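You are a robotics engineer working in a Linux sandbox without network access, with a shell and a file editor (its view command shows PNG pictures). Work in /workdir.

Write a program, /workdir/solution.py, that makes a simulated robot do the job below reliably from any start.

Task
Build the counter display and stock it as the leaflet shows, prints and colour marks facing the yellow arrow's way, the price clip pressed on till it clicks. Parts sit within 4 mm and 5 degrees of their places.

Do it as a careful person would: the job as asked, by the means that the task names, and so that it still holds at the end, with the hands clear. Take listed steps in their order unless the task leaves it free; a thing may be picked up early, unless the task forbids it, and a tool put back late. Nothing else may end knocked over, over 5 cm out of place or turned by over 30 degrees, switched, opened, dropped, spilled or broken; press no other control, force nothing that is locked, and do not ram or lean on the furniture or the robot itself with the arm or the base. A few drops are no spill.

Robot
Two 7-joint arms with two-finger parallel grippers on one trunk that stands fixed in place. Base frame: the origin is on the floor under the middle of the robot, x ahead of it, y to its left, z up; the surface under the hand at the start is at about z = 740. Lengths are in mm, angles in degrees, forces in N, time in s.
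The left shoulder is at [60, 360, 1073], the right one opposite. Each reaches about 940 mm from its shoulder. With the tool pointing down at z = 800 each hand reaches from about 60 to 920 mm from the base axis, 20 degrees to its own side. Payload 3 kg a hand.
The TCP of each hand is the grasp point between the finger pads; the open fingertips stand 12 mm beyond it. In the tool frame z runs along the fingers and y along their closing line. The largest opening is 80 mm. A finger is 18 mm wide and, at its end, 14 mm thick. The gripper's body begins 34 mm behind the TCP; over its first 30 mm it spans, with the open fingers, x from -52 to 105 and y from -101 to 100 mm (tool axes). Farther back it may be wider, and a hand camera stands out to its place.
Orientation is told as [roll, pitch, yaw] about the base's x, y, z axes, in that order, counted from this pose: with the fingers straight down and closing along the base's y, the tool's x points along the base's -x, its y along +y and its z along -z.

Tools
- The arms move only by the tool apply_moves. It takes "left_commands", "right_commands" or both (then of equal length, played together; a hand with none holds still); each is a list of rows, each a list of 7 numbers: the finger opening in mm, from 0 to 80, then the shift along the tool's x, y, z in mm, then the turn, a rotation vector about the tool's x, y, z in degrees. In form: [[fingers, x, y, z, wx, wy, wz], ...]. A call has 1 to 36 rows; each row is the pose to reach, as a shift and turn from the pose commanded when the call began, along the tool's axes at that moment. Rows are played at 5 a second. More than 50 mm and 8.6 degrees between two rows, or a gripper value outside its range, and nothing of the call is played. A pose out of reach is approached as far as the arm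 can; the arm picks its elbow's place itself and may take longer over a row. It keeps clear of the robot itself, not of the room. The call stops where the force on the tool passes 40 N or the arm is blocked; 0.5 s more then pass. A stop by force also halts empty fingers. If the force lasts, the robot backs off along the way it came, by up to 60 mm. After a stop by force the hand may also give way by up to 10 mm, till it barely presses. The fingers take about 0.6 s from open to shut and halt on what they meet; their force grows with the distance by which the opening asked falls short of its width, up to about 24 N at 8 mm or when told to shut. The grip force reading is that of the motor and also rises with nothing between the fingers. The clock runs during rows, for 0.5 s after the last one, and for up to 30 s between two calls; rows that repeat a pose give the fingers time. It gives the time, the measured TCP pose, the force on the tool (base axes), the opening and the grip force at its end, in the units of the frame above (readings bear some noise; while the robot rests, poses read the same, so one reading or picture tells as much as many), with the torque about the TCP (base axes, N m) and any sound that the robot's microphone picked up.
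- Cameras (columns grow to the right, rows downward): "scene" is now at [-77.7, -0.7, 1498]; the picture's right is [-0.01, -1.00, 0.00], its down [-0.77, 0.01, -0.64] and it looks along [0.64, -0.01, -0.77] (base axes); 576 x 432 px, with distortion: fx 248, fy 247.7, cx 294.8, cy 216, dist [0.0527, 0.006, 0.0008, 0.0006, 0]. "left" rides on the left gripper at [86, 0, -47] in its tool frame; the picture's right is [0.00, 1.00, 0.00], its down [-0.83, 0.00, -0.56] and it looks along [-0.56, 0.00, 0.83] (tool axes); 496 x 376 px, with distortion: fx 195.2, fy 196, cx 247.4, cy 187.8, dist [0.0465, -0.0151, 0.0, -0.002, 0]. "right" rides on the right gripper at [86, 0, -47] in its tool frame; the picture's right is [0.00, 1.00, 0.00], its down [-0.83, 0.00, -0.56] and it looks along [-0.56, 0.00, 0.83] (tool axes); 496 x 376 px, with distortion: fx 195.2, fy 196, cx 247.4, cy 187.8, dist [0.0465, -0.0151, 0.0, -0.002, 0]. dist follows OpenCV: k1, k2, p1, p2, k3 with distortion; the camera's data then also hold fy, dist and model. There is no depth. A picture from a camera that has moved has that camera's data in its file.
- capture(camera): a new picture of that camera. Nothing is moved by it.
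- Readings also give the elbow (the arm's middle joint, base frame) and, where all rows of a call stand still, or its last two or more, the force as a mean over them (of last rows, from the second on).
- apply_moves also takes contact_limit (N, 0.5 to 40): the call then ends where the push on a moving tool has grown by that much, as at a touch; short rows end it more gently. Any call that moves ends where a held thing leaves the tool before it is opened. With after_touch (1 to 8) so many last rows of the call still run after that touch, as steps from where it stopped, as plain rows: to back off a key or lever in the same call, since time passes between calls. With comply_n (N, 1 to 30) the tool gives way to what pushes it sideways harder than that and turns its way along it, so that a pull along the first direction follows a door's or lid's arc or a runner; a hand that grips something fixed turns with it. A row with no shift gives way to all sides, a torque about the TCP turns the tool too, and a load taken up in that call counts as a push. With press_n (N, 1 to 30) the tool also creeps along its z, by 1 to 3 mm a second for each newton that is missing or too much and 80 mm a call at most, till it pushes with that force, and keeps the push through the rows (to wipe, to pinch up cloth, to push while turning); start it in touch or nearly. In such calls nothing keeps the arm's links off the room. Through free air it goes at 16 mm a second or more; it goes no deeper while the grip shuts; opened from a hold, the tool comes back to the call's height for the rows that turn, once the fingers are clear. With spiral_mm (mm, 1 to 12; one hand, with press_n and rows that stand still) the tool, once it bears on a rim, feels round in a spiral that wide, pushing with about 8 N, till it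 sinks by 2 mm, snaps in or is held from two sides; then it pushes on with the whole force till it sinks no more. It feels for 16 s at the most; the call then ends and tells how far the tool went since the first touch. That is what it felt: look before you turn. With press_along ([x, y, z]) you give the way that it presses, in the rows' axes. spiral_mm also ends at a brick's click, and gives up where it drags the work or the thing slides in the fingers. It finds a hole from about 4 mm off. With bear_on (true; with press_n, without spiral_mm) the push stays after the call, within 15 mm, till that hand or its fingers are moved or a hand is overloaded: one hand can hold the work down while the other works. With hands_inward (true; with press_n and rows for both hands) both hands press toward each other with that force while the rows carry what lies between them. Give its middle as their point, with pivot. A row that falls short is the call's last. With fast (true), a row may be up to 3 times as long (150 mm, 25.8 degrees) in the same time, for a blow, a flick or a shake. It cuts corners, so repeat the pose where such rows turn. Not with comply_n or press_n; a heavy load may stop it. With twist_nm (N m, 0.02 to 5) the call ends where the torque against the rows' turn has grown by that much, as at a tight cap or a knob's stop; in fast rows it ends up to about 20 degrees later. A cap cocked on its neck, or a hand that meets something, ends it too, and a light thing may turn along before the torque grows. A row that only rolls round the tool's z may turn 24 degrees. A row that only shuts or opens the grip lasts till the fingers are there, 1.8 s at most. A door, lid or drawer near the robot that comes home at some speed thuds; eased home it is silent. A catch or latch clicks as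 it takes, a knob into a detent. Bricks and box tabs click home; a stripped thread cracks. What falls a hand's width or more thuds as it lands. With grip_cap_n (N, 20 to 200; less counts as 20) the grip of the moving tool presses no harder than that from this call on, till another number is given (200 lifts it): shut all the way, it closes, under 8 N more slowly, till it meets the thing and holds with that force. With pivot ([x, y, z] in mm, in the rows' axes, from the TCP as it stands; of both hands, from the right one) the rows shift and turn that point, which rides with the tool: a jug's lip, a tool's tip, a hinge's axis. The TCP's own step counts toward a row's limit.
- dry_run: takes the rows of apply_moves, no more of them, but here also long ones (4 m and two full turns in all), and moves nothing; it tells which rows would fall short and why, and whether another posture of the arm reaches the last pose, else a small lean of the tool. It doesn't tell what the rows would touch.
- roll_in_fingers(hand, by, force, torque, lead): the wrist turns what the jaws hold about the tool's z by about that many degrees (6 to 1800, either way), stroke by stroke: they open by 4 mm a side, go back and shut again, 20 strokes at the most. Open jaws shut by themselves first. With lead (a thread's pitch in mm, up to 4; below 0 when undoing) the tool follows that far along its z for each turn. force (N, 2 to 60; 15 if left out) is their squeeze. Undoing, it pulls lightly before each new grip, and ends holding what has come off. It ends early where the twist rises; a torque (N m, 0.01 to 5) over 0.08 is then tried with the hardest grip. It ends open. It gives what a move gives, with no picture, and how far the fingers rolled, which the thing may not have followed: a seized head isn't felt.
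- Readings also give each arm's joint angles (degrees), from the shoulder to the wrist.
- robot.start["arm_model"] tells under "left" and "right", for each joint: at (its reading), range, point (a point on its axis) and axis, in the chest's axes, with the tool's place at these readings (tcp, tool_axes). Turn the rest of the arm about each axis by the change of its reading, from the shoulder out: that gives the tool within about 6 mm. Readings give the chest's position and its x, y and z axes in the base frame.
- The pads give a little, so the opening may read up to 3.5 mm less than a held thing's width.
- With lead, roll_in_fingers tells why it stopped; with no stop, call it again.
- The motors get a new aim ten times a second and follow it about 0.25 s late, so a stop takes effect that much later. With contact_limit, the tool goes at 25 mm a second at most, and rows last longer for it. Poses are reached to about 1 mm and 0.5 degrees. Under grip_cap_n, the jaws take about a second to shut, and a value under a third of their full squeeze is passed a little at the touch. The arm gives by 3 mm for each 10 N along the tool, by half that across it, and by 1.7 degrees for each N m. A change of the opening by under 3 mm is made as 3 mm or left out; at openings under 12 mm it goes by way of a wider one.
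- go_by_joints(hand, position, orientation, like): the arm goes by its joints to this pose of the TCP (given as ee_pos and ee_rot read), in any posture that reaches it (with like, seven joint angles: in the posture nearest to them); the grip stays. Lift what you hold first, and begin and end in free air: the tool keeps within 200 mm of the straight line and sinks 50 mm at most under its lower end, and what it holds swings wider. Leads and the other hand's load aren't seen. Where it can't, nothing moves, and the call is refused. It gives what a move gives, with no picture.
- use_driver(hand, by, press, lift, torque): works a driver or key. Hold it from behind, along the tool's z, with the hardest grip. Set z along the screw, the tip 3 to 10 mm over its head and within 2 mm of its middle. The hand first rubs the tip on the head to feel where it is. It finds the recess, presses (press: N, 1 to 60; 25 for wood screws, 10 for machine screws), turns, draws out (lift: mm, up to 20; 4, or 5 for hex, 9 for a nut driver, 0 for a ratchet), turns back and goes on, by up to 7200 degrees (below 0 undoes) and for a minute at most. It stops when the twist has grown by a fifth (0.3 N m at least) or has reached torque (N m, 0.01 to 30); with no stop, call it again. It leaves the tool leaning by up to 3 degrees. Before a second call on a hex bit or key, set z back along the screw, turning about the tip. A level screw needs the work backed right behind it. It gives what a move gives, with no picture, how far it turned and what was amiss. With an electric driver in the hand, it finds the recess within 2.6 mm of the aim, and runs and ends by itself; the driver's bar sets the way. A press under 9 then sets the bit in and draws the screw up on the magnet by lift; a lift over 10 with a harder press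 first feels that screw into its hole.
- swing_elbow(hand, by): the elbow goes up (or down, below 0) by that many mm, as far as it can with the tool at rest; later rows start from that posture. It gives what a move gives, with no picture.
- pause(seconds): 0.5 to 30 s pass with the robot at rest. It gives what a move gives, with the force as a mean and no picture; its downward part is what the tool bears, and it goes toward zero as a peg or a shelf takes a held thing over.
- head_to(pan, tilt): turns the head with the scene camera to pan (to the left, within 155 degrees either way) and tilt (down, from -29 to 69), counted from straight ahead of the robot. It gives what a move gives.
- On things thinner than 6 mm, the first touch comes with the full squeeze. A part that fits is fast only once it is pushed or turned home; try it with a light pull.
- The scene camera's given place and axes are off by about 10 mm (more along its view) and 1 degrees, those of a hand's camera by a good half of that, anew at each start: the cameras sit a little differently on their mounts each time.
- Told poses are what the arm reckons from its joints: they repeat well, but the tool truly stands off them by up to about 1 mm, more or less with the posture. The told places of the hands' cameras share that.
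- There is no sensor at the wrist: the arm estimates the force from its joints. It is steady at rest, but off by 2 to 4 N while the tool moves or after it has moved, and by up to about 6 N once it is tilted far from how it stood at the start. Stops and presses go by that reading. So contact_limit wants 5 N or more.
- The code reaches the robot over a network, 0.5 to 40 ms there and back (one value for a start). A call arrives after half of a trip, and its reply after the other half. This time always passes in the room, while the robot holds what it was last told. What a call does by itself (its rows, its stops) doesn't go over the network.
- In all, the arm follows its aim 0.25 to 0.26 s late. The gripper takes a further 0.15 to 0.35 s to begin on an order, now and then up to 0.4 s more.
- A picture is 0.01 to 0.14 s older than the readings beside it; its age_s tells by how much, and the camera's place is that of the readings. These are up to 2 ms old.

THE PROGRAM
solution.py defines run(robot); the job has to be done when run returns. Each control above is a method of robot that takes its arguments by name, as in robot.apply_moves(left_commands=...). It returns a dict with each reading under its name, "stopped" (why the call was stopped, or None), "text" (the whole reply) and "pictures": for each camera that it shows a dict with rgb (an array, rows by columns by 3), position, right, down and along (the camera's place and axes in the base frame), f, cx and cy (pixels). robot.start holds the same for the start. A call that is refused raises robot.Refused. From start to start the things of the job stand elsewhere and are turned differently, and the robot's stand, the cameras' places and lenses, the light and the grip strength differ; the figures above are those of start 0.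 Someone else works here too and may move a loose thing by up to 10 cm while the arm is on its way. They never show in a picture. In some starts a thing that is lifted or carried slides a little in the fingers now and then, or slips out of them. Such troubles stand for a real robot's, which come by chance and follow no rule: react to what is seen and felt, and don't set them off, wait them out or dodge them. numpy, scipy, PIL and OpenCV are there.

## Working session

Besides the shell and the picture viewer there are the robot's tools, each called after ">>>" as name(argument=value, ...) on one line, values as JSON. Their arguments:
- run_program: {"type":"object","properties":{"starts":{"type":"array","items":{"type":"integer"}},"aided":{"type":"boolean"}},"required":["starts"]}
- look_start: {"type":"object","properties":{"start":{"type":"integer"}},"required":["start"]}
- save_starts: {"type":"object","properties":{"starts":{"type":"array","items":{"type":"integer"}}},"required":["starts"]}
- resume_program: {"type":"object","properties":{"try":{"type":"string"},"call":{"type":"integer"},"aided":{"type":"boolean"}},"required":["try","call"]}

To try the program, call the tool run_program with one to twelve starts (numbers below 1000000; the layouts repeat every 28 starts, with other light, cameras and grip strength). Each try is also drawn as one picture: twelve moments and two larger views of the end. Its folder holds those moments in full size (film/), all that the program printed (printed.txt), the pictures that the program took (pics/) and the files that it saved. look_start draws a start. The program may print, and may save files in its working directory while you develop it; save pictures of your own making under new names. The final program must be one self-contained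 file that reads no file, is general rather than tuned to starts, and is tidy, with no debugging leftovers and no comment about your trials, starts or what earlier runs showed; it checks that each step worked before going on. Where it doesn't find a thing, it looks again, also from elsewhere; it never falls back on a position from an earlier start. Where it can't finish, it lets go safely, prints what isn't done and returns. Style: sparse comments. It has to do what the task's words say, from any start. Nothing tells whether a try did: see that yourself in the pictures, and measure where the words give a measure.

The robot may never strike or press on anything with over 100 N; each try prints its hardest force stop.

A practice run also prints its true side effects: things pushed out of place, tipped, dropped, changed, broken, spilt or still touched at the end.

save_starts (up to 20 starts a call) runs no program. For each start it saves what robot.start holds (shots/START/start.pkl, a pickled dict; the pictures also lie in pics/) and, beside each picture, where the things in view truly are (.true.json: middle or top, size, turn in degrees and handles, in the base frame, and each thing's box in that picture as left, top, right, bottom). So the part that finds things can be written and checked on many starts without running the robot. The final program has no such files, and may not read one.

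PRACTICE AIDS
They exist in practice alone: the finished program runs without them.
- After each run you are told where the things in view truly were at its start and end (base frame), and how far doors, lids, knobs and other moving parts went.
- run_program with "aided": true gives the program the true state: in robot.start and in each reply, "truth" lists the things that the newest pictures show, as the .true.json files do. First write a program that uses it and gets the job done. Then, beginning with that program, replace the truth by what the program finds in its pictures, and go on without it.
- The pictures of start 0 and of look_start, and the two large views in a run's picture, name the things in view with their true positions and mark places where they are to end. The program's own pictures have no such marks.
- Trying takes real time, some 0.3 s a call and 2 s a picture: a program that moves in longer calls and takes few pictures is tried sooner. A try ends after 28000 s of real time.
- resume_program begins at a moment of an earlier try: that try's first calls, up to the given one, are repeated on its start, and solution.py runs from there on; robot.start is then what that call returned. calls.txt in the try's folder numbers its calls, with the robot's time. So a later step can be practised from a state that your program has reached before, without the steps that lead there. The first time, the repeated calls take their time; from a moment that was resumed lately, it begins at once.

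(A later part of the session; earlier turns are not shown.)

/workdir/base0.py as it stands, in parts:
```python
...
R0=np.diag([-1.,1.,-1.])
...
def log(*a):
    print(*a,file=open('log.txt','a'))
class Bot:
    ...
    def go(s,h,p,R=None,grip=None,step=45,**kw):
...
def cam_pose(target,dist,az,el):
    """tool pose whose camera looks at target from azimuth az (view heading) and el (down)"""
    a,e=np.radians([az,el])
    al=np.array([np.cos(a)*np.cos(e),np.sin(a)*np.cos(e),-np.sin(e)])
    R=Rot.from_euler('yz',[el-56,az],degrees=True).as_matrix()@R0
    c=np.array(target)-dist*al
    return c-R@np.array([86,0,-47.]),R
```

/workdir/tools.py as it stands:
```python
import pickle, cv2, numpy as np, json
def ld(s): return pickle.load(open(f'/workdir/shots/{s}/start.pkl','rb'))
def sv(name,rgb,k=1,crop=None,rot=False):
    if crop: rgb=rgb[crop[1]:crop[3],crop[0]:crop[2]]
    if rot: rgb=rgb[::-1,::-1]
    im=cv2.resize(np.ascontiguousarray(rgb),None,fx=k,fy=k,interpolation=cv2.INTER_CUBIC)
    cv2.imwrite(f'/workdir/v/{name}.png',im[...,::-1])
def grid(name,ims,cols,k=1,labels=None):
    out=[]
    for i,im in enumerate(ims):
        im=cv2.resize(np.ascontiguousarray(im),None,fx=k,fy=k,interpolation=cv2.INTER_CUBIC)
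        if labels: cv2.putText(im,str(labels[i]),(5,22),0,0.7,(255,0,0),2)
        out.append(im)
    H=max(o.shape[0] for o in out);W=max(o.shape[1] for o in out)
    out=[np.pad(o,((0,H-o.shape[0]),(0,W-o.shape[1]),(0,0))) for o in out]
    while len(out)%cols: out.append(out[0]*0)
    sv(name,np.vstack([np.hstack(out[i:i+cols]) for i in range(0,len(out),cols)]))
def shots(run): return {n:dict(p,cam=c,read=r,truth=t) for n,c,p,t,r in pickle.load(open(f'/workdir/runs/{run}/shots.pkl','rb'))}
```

View /workdir/v/a.png

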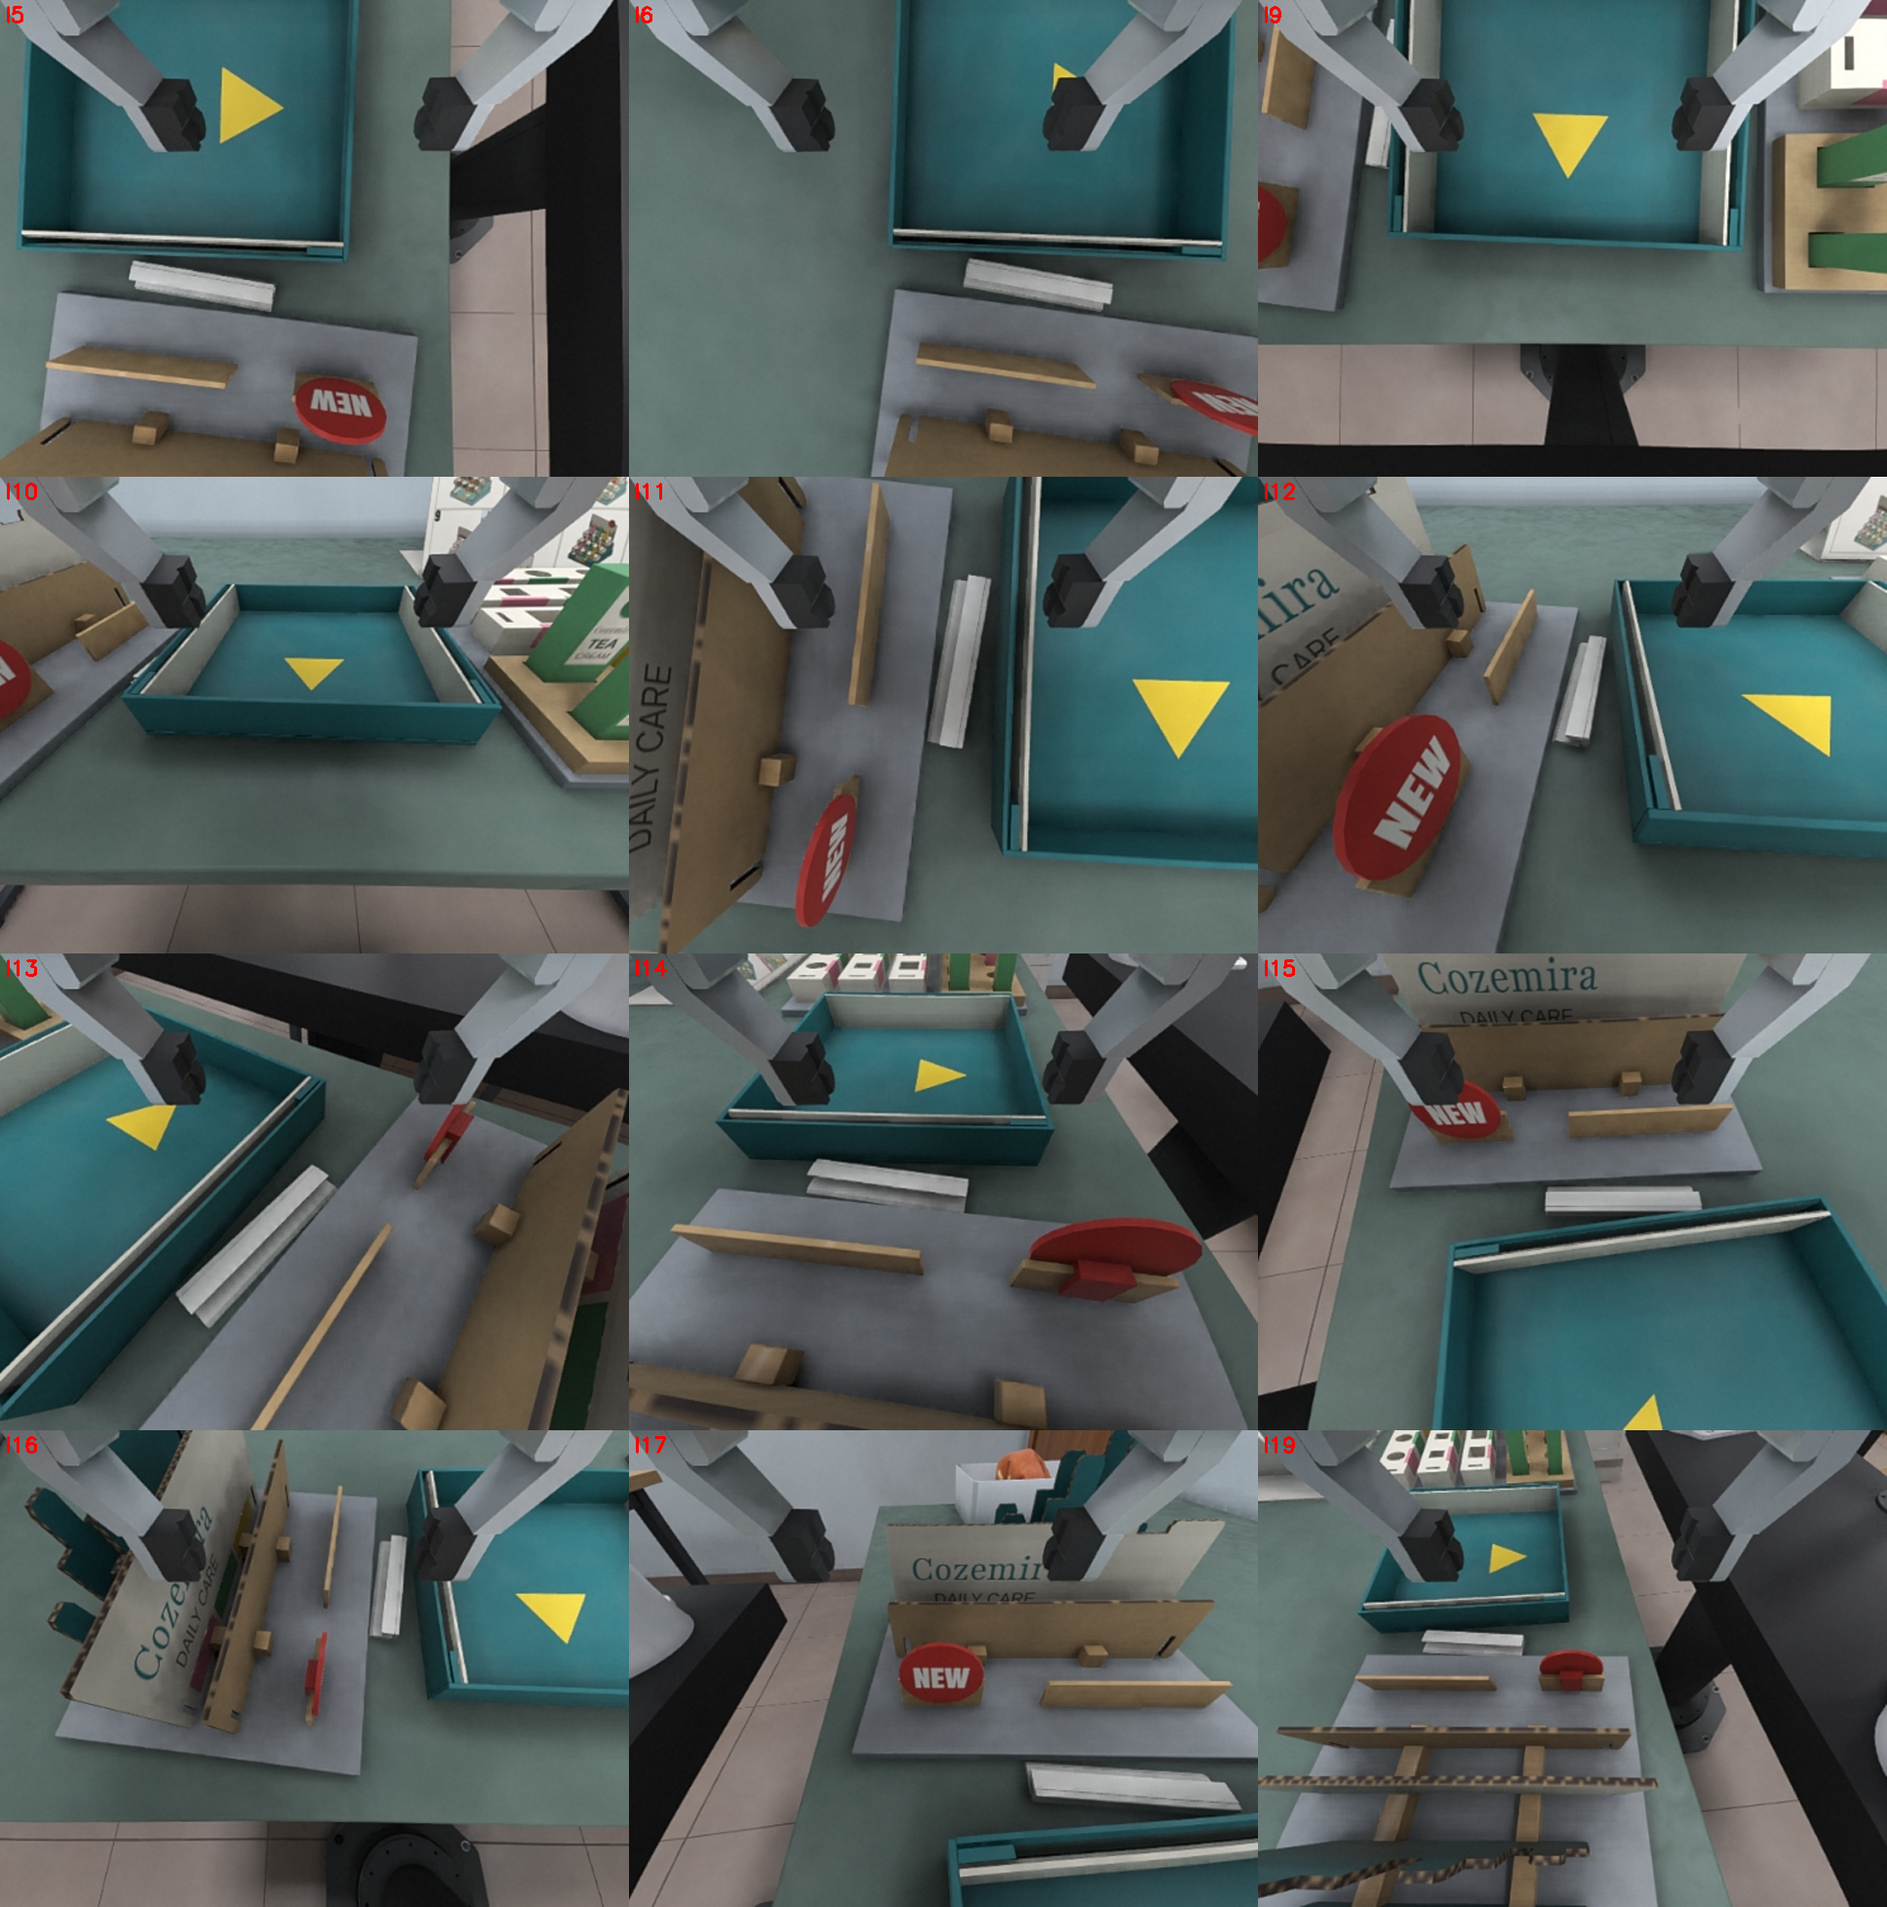

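View /workdir/v/b.png

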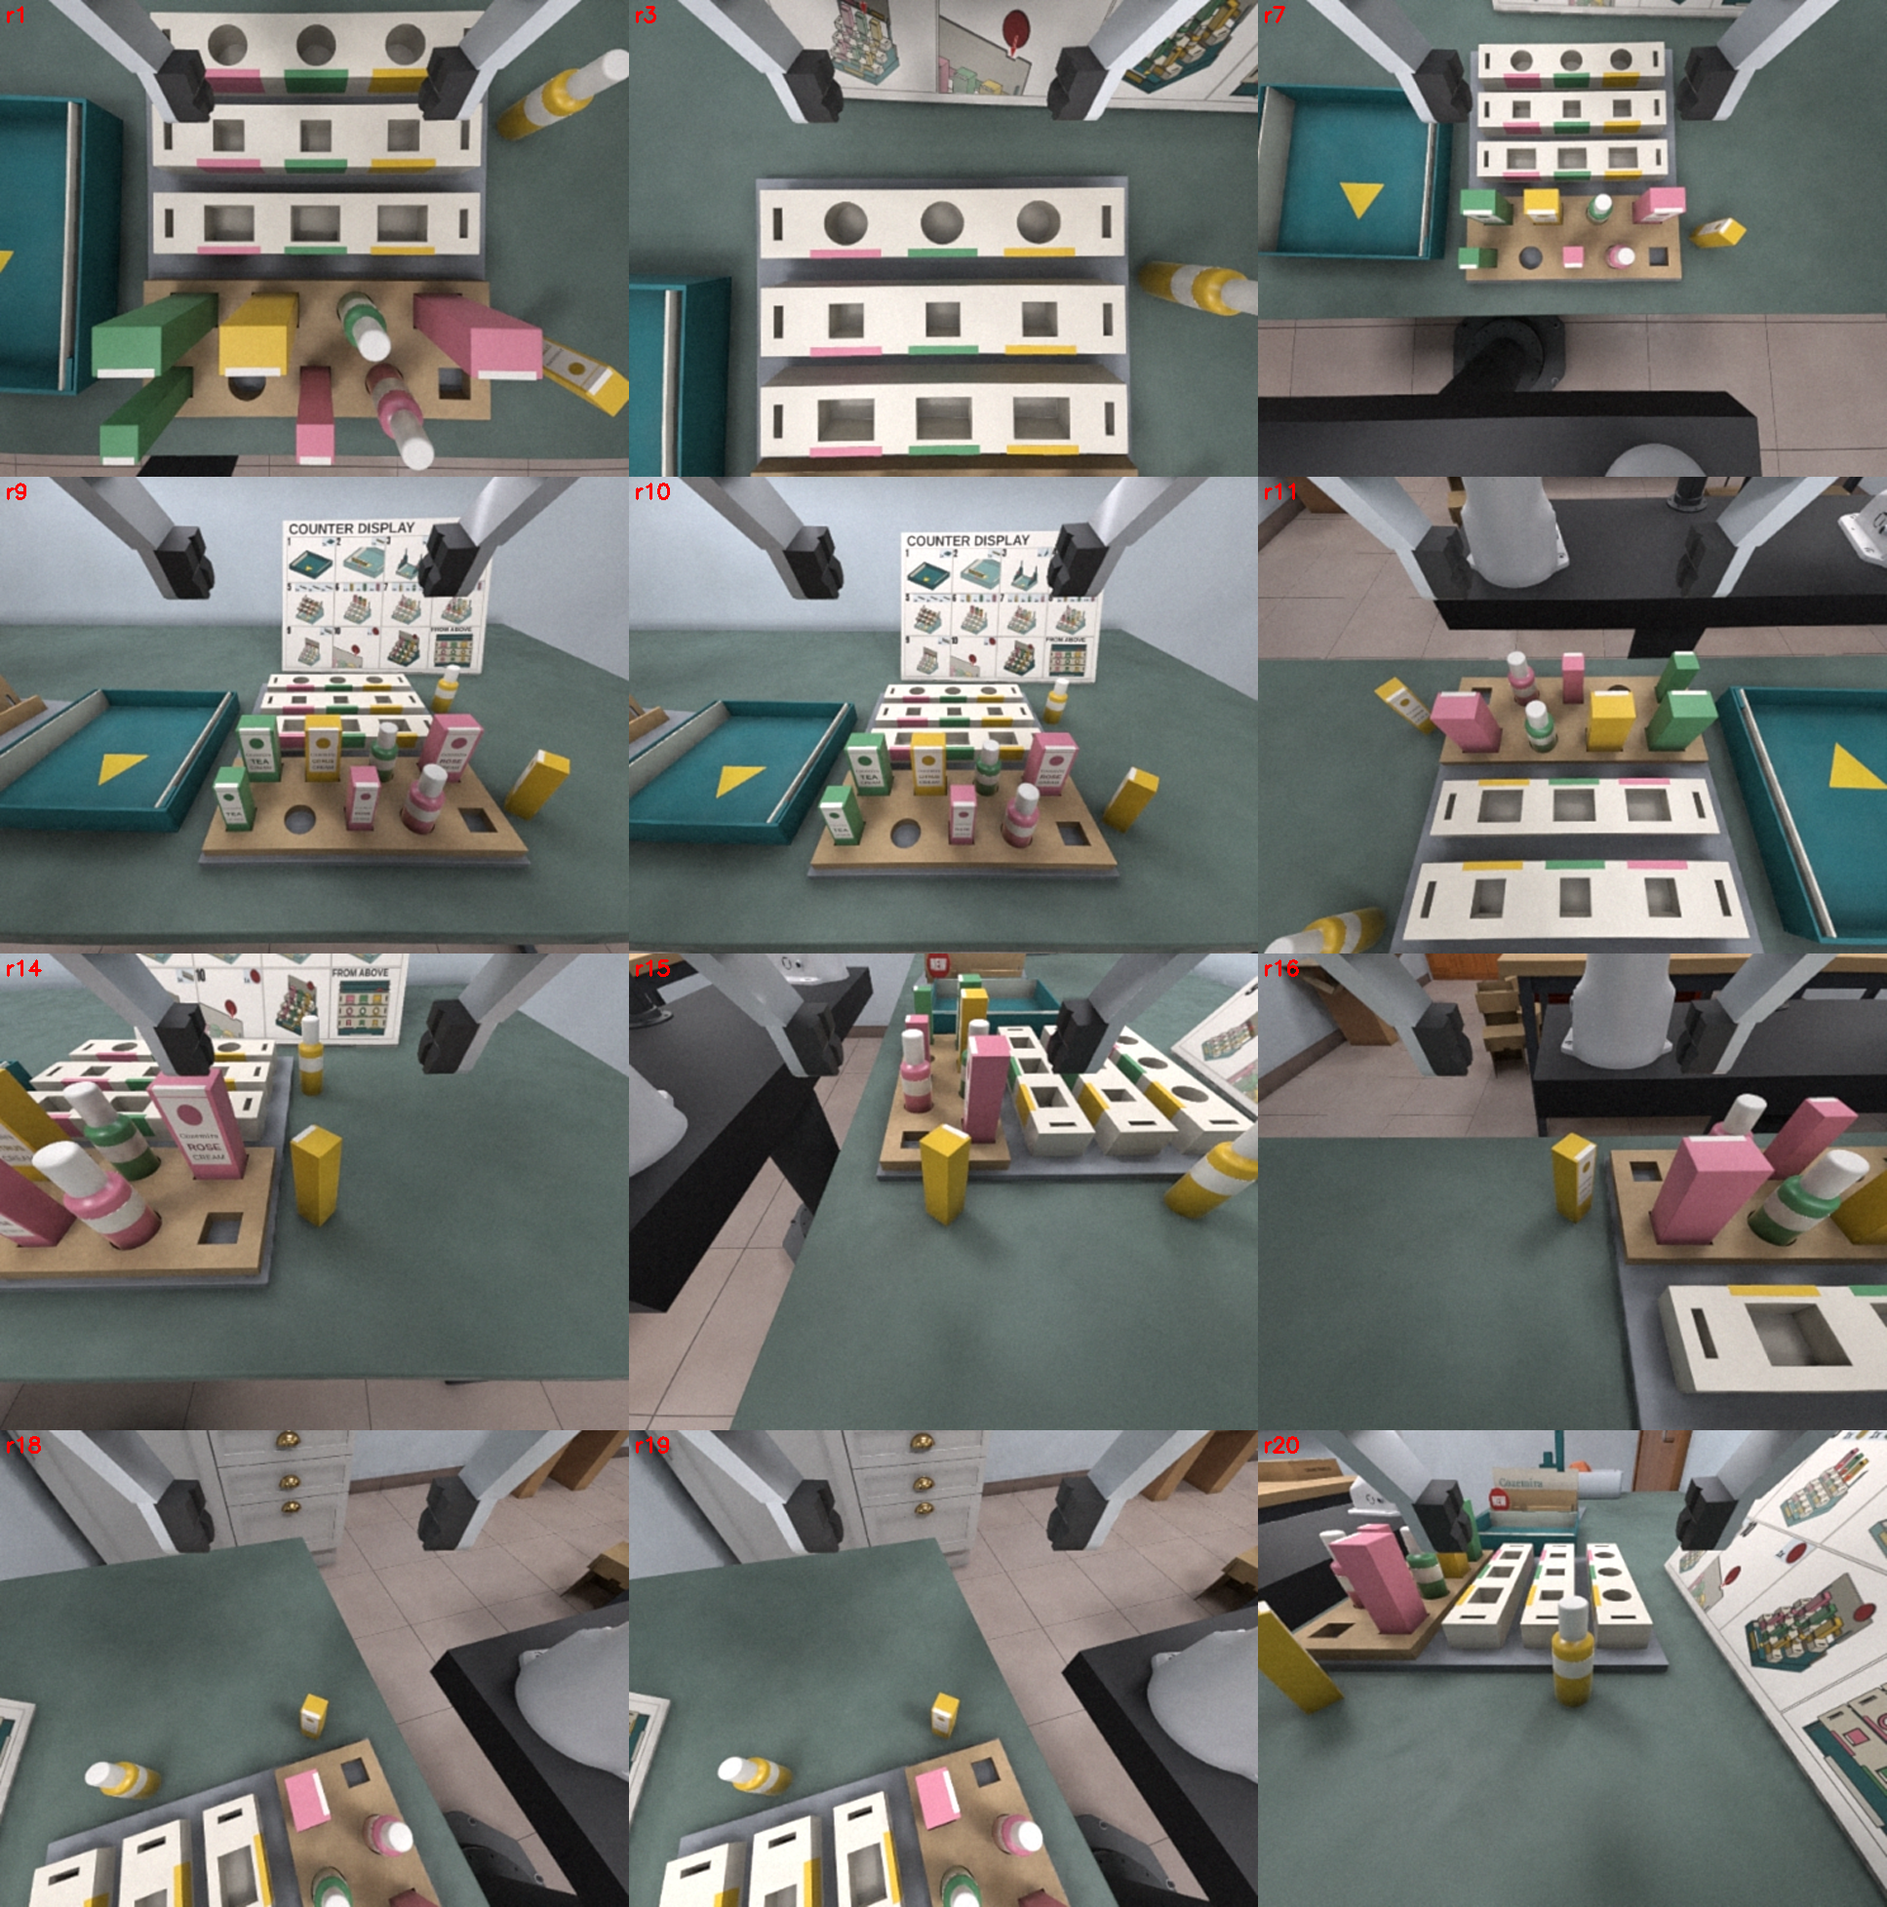

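```bash
cd /workdir; python3 - <<'E'
import re
for l in open('runs/005_start0/log.txt'):
    m=re.search(r'err \[(.*?)\] (\S+)',l)
    e=[float(x) for x in m.group(1).split()]
    if max(map(abs,e))>3 or float(m.group(2))>2: print(l.strip())
E
cat > ba.py <<'E'
from tools import *
from scipy.spatial.transform import Rotation as Rot
from scipy.optimize import least_squares
def KD(p): return np.array([[p['f'],0,p['cx']],[0,p['fy'],p['cy']],[0,0,1.]]),np.array(p['dist'],float)
def pose(p):
    R=np.array([p['right'],p['down'],p['along']]).T
    u,_,v=np.linalg.svd(R); return u@v,np.array(p['position'],float)
def corr(p,x):
    R,c=pose(p); return R@Rot.from_rotvec(x[3:6]*np.pi/180).as_matrix(), c+R@x[:3]
def feats(p):
    g=cv2.cvtColor(p['rgb'],cv2.COLOR_RGB2GRAY); g=cv2.resize(g,None,fx=2,fy=2,interpolation=cv2.INTER_CUBIC)
    k,d=cv2.SIFT_create(2500,contrastThreshold=0.02,enable_precise_upscale=True).detectAndCompute(g,None)
    uv=np.array([q.pt for q in k]); uv=(uv+.5)/2-.5
    K,D=KD(p); n=cv2.undistortPoints(uv[:,None],K,D)[:,0]
    return np.c_[n,np.ones(len(n))],d,uv
def calib(P):
    F=[feats(p) for p in P]; M=[]
    bf=cv2.BFMatcher()
    def res1(x,i,j,a,b):
        Ri,ci=corr(P[i],x);Rj,cj=corr(P[j],x)
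        A=a@Ri.T;B=b@Rj.T;t=cj-ci;t/=np.linalg.norm(t)
        la=np.cross(t,B)@Ri; lb=np.cross(t,A)@Rj
        return (np.cross(A,B)@t)/np.sqrt((la[:,:2]**2).sum(1)+(lb[:,:2]**2).sum(1))*P[0]['f']
    for i in range(len(P)):
        for j in range(i+1,len(P)):
            if np.linalg.norm(pose(P[i])[1]-pose(P[j])[1])<30: continue
            m=[a for a,b in bf.knnMatch(F[i][1],F[j][1],k=2) if a.distance<.7*b.distance]
            m=[a for a in m if np.linalg.norm(F[i][2][a.queryIdx]-F[j][2][a.trainIdx])>3]
            if len(m)<8: continue
            a=F[i][0][[q.queryIdx for q in m]];b=F[j][0][[q.trainIdx for q in m]]
            ok=abs(res1(np.zeros(6),i,j,a,b))<8
            if ok.sum()>=8: M.append((i,j,a[ok],b[ok]))
    f=lambda x:np.concatenate([res1(x,*m) for m in M])
    x=np.zeros(6)
    for sc in (2,.7,.3): x=least_squares(f,x,loss='cauchy',f_scale=sc,x_scale=[1,1,1,.2,.2,.2]).x
    r=f(x); print(len(M),len(r),np.round(x,2),'med',np.median(abs(r)),np.median(abs(f(np.zeros(6)))))
    return x
if __name__=='__main__':
    S=shots('005_start0'); X={}
    for h in 'lr':
        P=[p for n,p in S.items() if n[0]==h]
        X[P[0]['cam']]=calib(P); calib(P[::2]); calib(P[1::2])
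    pickle.dump(X,open('cal0.pkl','wb'))
E
python3 ba.py
```

```text
go left [ 605.  -80. 1030.] err [-18.6   0.9  -1. ] 0.3 None []
go left [ 604.6  -80.4 1030. ] err [ -0.3   0.6 -86.1] 0.2 None []
go right [ 309.5 -260.   944.1] err [ 1.5  1.3 34.8] 0.3 None []
go right [ 329.7 -220.   880.2] err [ 1.3  0.6 95.2] 0.2 None []
go right [ 329.7 -330.  1000. ] err [ 2.4 87.4  1.5] 0.5 None []
go right [ 329.7 -330.   880.2] err [  3.7  86.5 118.9] 0.5 None []
go right [ 395.  -433.5 1000. ] err [ 5.6 -1.   0.8] 18.3 None []
go right [ 395.  -433.5  874.3] err [  6.5   1.2 123.9] 18.3 None []
go right [ 440. -436. 1000.] err [-38.5   4.3  -0.3] 110.4 None []
go right [ 440.  -436.   862.9] err [-38.1   5.4 136.9] 110.3 None []
go right [ 565.2 -431.  1000. ] err [-162.1    1.4   -0.2] 107.5 None []
go right [ 565.2 -431.   872.5] err [-161.3    2.5  127.3] 107.0 None []
go right [ 584.  -428.5 1000. ] err [ 0.6 -3.1  0.2] 21.5 None []
go right [ 584.  -428.5  874.3] err [  0.2  -2.6 123.8] 21.7 None []
go right [ 451.5   32.  1000. ] err [ 1.30e+02 -4.56e+02 -3.00e-01] 110.3 None []
go right [451.5  32.  975.5] err [ 127.8 -449.3   24. ] 109.3 None []
135 2284 [-2.66  1.4   4.05 -0.25  0.49  0.07] med 0.4556924518530401 1.3638021877820248
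30 585 [-3.05  1.6   3.77 -0.21  0.55  0.02] med 0.3563508392520125 1.17568056230022
32 487 [-2.48  1.74  3.95 -0.16  0.44  0.05] med 0.5518532355364594 1.5740945489128342
138 4582 [ 0.66 -9.04  0.66  0.47  0.09  0.37] med 0.2291468942568703 1.1794715162501372
36 1097 [ 0.67 -9.15  0.74  0.46  0.07  0.36] med 0.2400112672129423 1.9422823234369906
32 602 [ 0.72 -8.73  0.94  0.55  0.11  0.33] med 0.4328711269901155 3.019821020155786
```

```bash
cd /workdir; cat > meas.py <<'E'
from ba import *
CAL=pickle.load(open('cal0.pkl','rb'))
def T(x,y,z,yaw): 
    M=np.eye(4);M[:3,:3]=Rot.from_euler('z',yaw,degrees=True).as_matrix();M[:3,3]=x,y,z;return M
def proj(p,W):
    R,c=corr(p,CAL[p['cam']]); X=(W-c)@R; K,D=KD(p)
    x=X[...,0]/X[...,2];y=X[...,1]/X[...,2];r=x*x+y*y;k=1+D[0]*r+D[1]*r*r
    u=x*k+2*D[2]*x*y+D[3]*(r+2*x*x);v=y*k+D[2]*(r+2*y*y)+2*D[3]*x*y
    bad=(X[...,2]<1)|(r>3.2)
    return np.where(bad,-99,K[0,0]*u+K[0,2]),np.where(bad,-99,K[1,1]*v+K[1,2])
def ortho(p,M,ax,w,ur,vr,k=6,gain=1.,step=10):
    u=np.arange(ur[0],ur[1],1/k);v=np.arange(vr[1],vr[0],-1/k);U,V=np.meshgrid(u,v)
    P=np.zeros(U.shape+(3,))+w; P[...,ax[0]]=U;P[...,ax[1]]=V
    a,b=proj(p,P@M[:3,:3].T+M[:3,3])
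    im=cv2.remap(p['rgb'],a.astype('f4'),b.astype('f4'),cv2.INTER_CUBIC)
    im=(255*(im/255.)**(1/gain)).astype('u1'); o=im.copy()
    for t in range(int(np.ceil(ur[0]/step))*step,int(ur[1])+1,step):
        x=int(round((t-ur[0])*k));cv2.line(o,(x,0),(x,o.shape[0]),(255,0,0),1)
    for t in range(int(np.ceil(vr[0]/step))*step,int(vr[1])+1,step):
        y=int(round((vr[1]-t)*k));cv2.line(o,(0,y),(o.shape[1],y),(255,0,0),1)
    o=cv2.addWeighted(o,.35,im,.65,0)
    for t in range(int(np.ceil(ur[0]/step))*step,int(ur[1])+1,step):
        cv2.putText(o,str(t),(int((t-ur[0])*k)-10,o.shape[0]-4),0,.38,(255,255,0),1)
    for t in range(int(np.ceil(vr[0]/step))*step,int(vr[1])+1,step):
        cv2.putText(o,str(t),(0,int((vr[1]-t)*k)+4),0,.38,(255,255,0),1)
    return o
E
python3 -c "
from meas import *
S=shots('005_start0')
B=T(482,32,740,-92)
a=[ortho(S[n],B,(0,1),36,(-130,-90),(-120,120),k=6,gain=1.6) for n in ('l5','l6','l11','l9')]+[ortho(S[n],B,(0,1),36,(90,130),(-120,120),k=6,gain=1.6) for n in ('l7','l8','l9')]
grid('a',a,7)
a=[ortho(S[n],T(x,-260,749,-90),(0,1),26,(-130,130),(-30,30),k=6) for n,x in (('r1',496),('r2',562),('r3',628))]
grid('b',a,1)
"
```

```text
(no output)
```

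View /workdir/v/a.png

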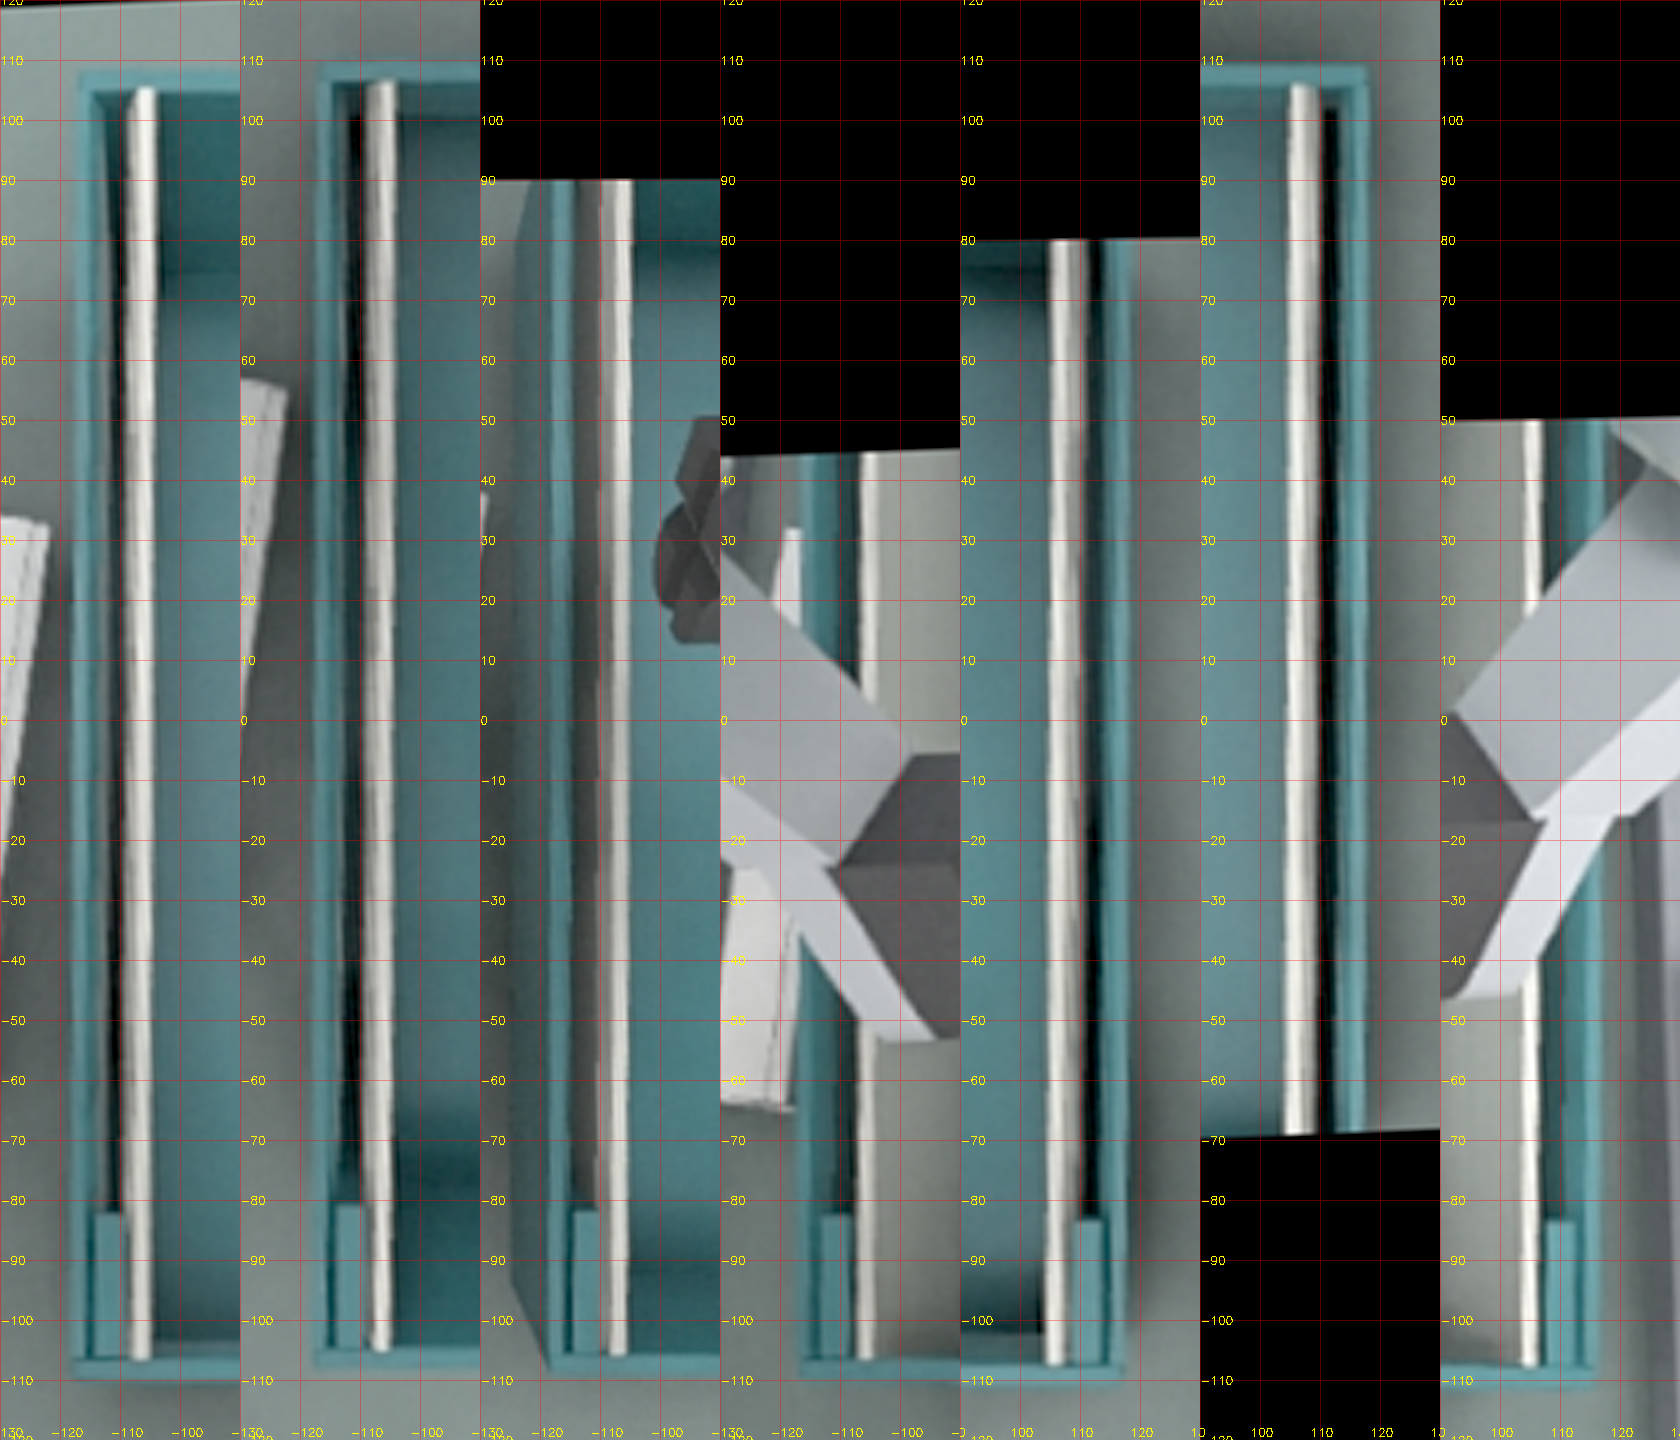

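View /workdir/v/b.png

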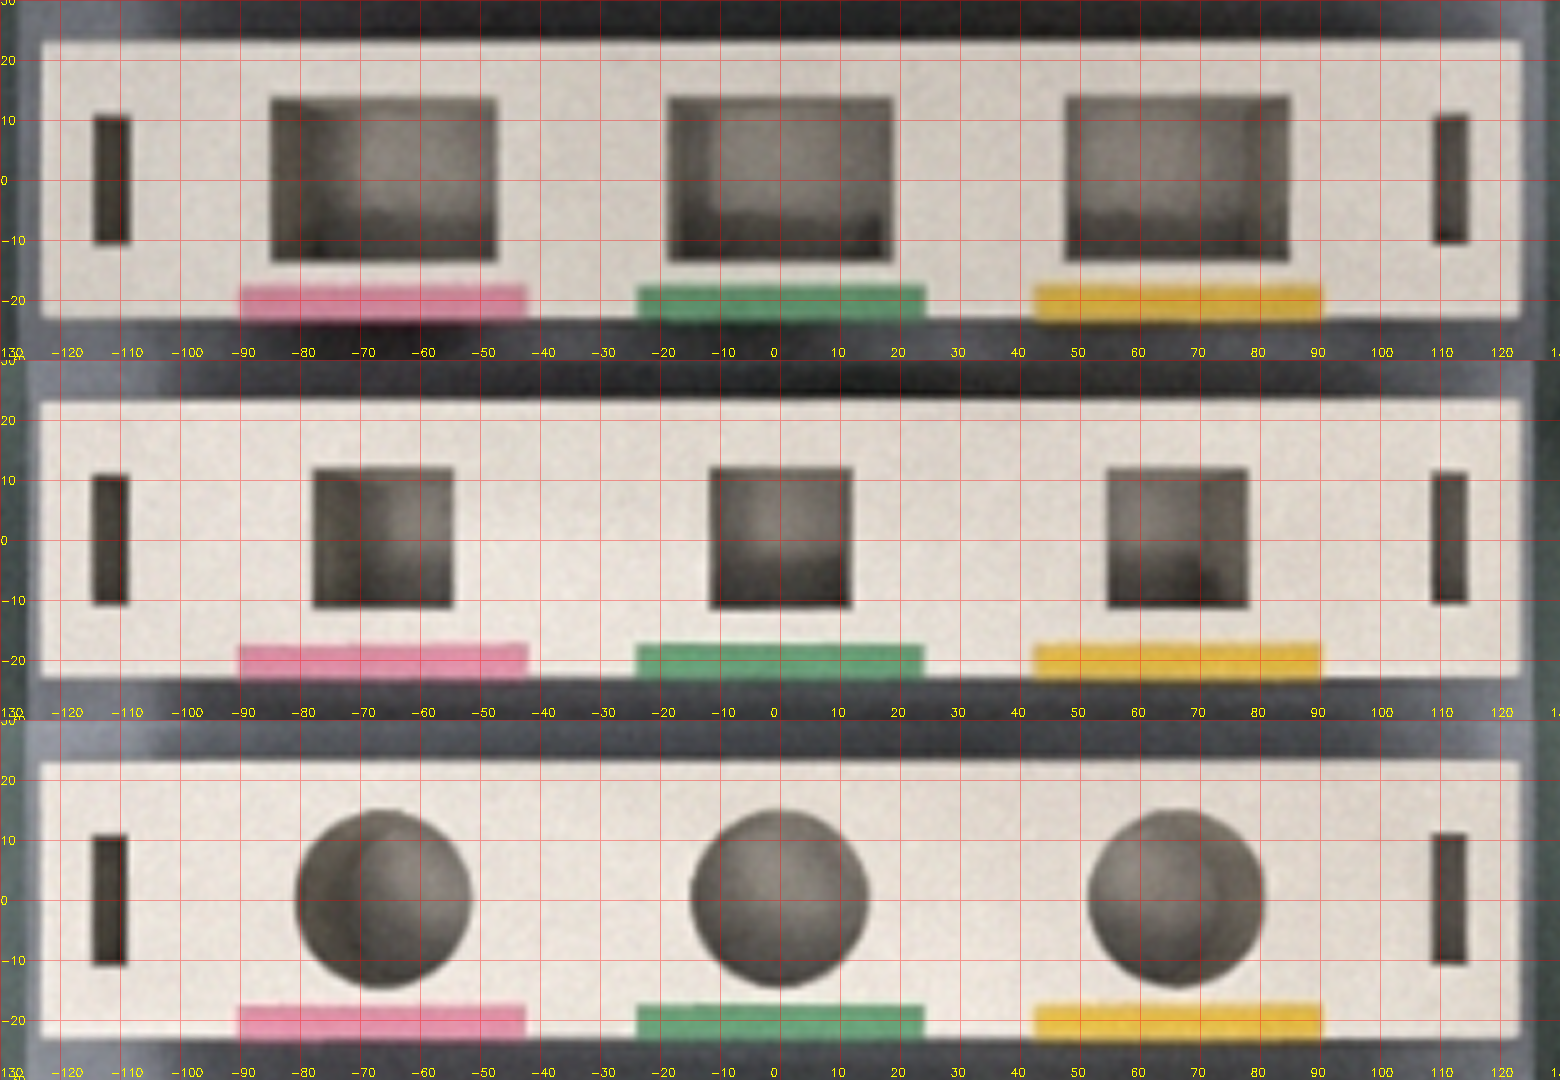

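```bash
cd /workdir; python3 -c "
from meas import *
S=shots('005_start0')
W=T(484,394,749,-97)
a=[ortho(S['l22'],W,(1,2),-2,(-105,105),(-5,210),k=4.5,gain=1.8),ortho(S['l23'],W,(1,2),-2,(-105,105),(-5,210),k=4.5,gain=1.8)]
grid('a',a,2)
a=[ortho(S['l17'],T(470,290,749,-7),(0,2),-2,(-130,130),(-5,65),k=6,gain=1.3),ortho(S['l24'],T(475,325,749,-7),(0,2),-2,(-130,130),(-5,105),k=6,gain=1.3)]
grid('b',a,1)
"
```

```text
(no output)
```

View /workdir/v/a.png

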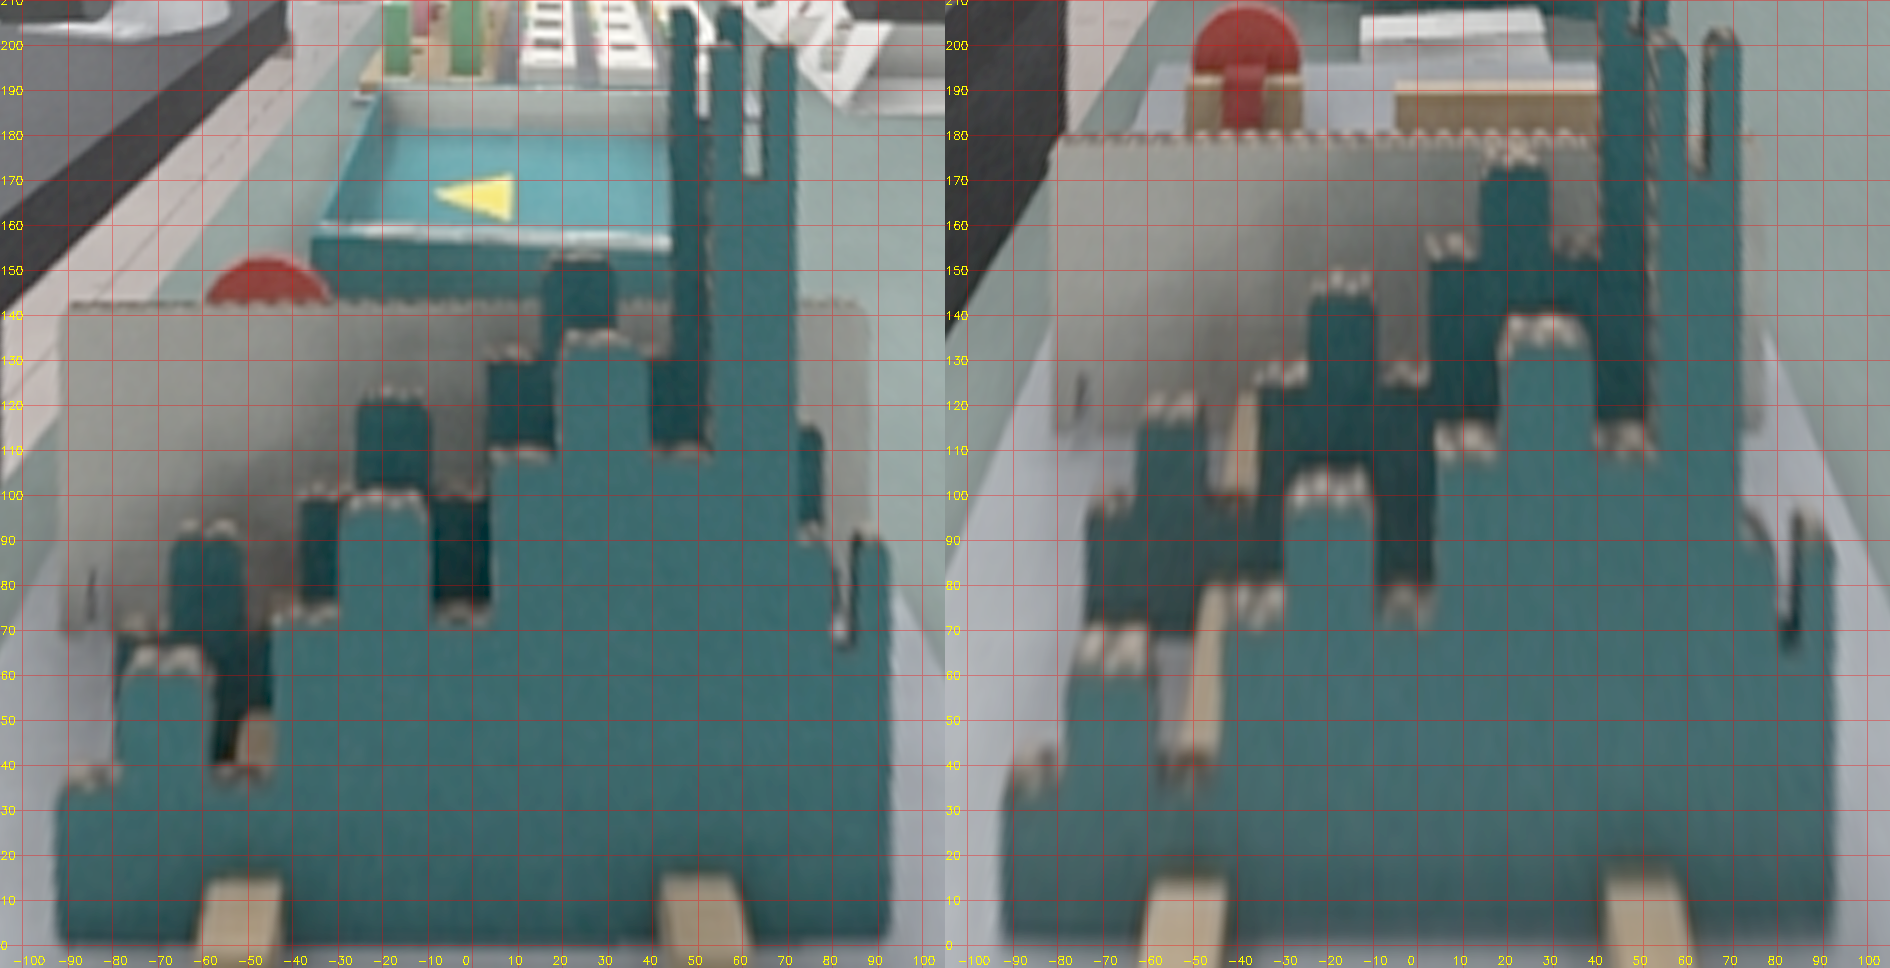

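```bash
cd /workdir; cat base0.py > solution.py; cat >> solution.py <<'E'
def Y(a,p=0): return Rot.from_euler('yz',[p,a],degrees=True).as_matrix()@R0
def run(robot):
    b=Bot(robot)
    def shot(h,n): b.r.pause(seconds=0.5); b.shot(h,n)
    b.go('left',[500,150,1000],Y(0))
    p,R=cam_pose([500,150,1060],260,90,0)
    b.go('right',[500,-300,1060],R); b.go('right',p,R)
    for g in (80,4):
        for a in (0,-90,-180,90):
            if a==90: b.go('left',[500,150,1000],Y(-90));b.go('left',[500,150,1000],Y(0))
            b.go('left',[500,150,1000],Y(a),grip=g); shot('right',f'g{g}_{a}')
        b.go('left',[500,150,1000],Y(0))
    b.go('left',[500,150,1000],Y(0),grip=40)
    p,R=cam_pose([500,150,1000],150,90,0)
    b.go('right',p,R); shot('right','n0')
    b.go('left',[500,150,1000],Y(-90)); shot('right','n90')
    b.go('left',[500,150,1000],Y(0),grip=24)
    def show(n,c,R):
        p,R2=cam_pose([500,150,1000],220,90,0); b.go('right',p,R2)
        b.go('left',c,R); shot('right',n); shot('left',n+'_own')
    def W(x,y,yaw,u,v,z): 
        a=np.radians(yaw); return np.array([x+u*np.cos(a)-v*np.sin(a),y+u*np.sin(a)+v*np.cos(a),z])
    for n,g,tgt,yaw,sh in (('topper',24,W(384,245,-7,0,-3.5,803),-7,[500,80,1020]),('brace',24,W(470,290,-7,0,0,798),-7,[500,120,1025]),('header',24,W(475,325,-7,0,0,840),-7,[500,120,1045]),('wing',24,W(479,360,-97,0,63.5,749+185),-7,[560,120,1110])):
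        hi=tgt*[1,1,0]+[0,0,1060]
        if n in('topper','brace','header'): R=Y(yaw)
        b.go('left',hi,Y(yaw),grip=g); b.go('left',tgt+[0,0,35]); o=b.go('left',tgt,contact_limit=8); shot('left',n+'_pre')
        o=b.go('left',tgt,grip=0); o=b.r.pause(seconds=1); log(n,o['text'])
        p0,R=b.pose('left')
        b.go('left',p0+[0,0,30],step=10); b.go('left',hi+[0,0,80*(n=='wing')]); 
        show(n,sh,Y(0))
        if n=='topper':
            b.go('left',sh,Y(-90)); shot('right',n+'90'); b.go('left',sh,Y(-180)); shot('right',n+'180'); b.go('left',sh,Y(-90)); b.go('left',sh,Y(0))
        b.go('left',hi+[0,0,80*(n=='wing')],R); b.go('left',p0+[0,0,32],R); b.go('left',p0+[0,0,32],R); o=b.go('left',p0,R,contact_limit=8)
        b.go('left',b.pose('left')[0],grip=24); b.r.pause(seconds=1); b.go('left',hi)
E
```

```text
(no output)
```

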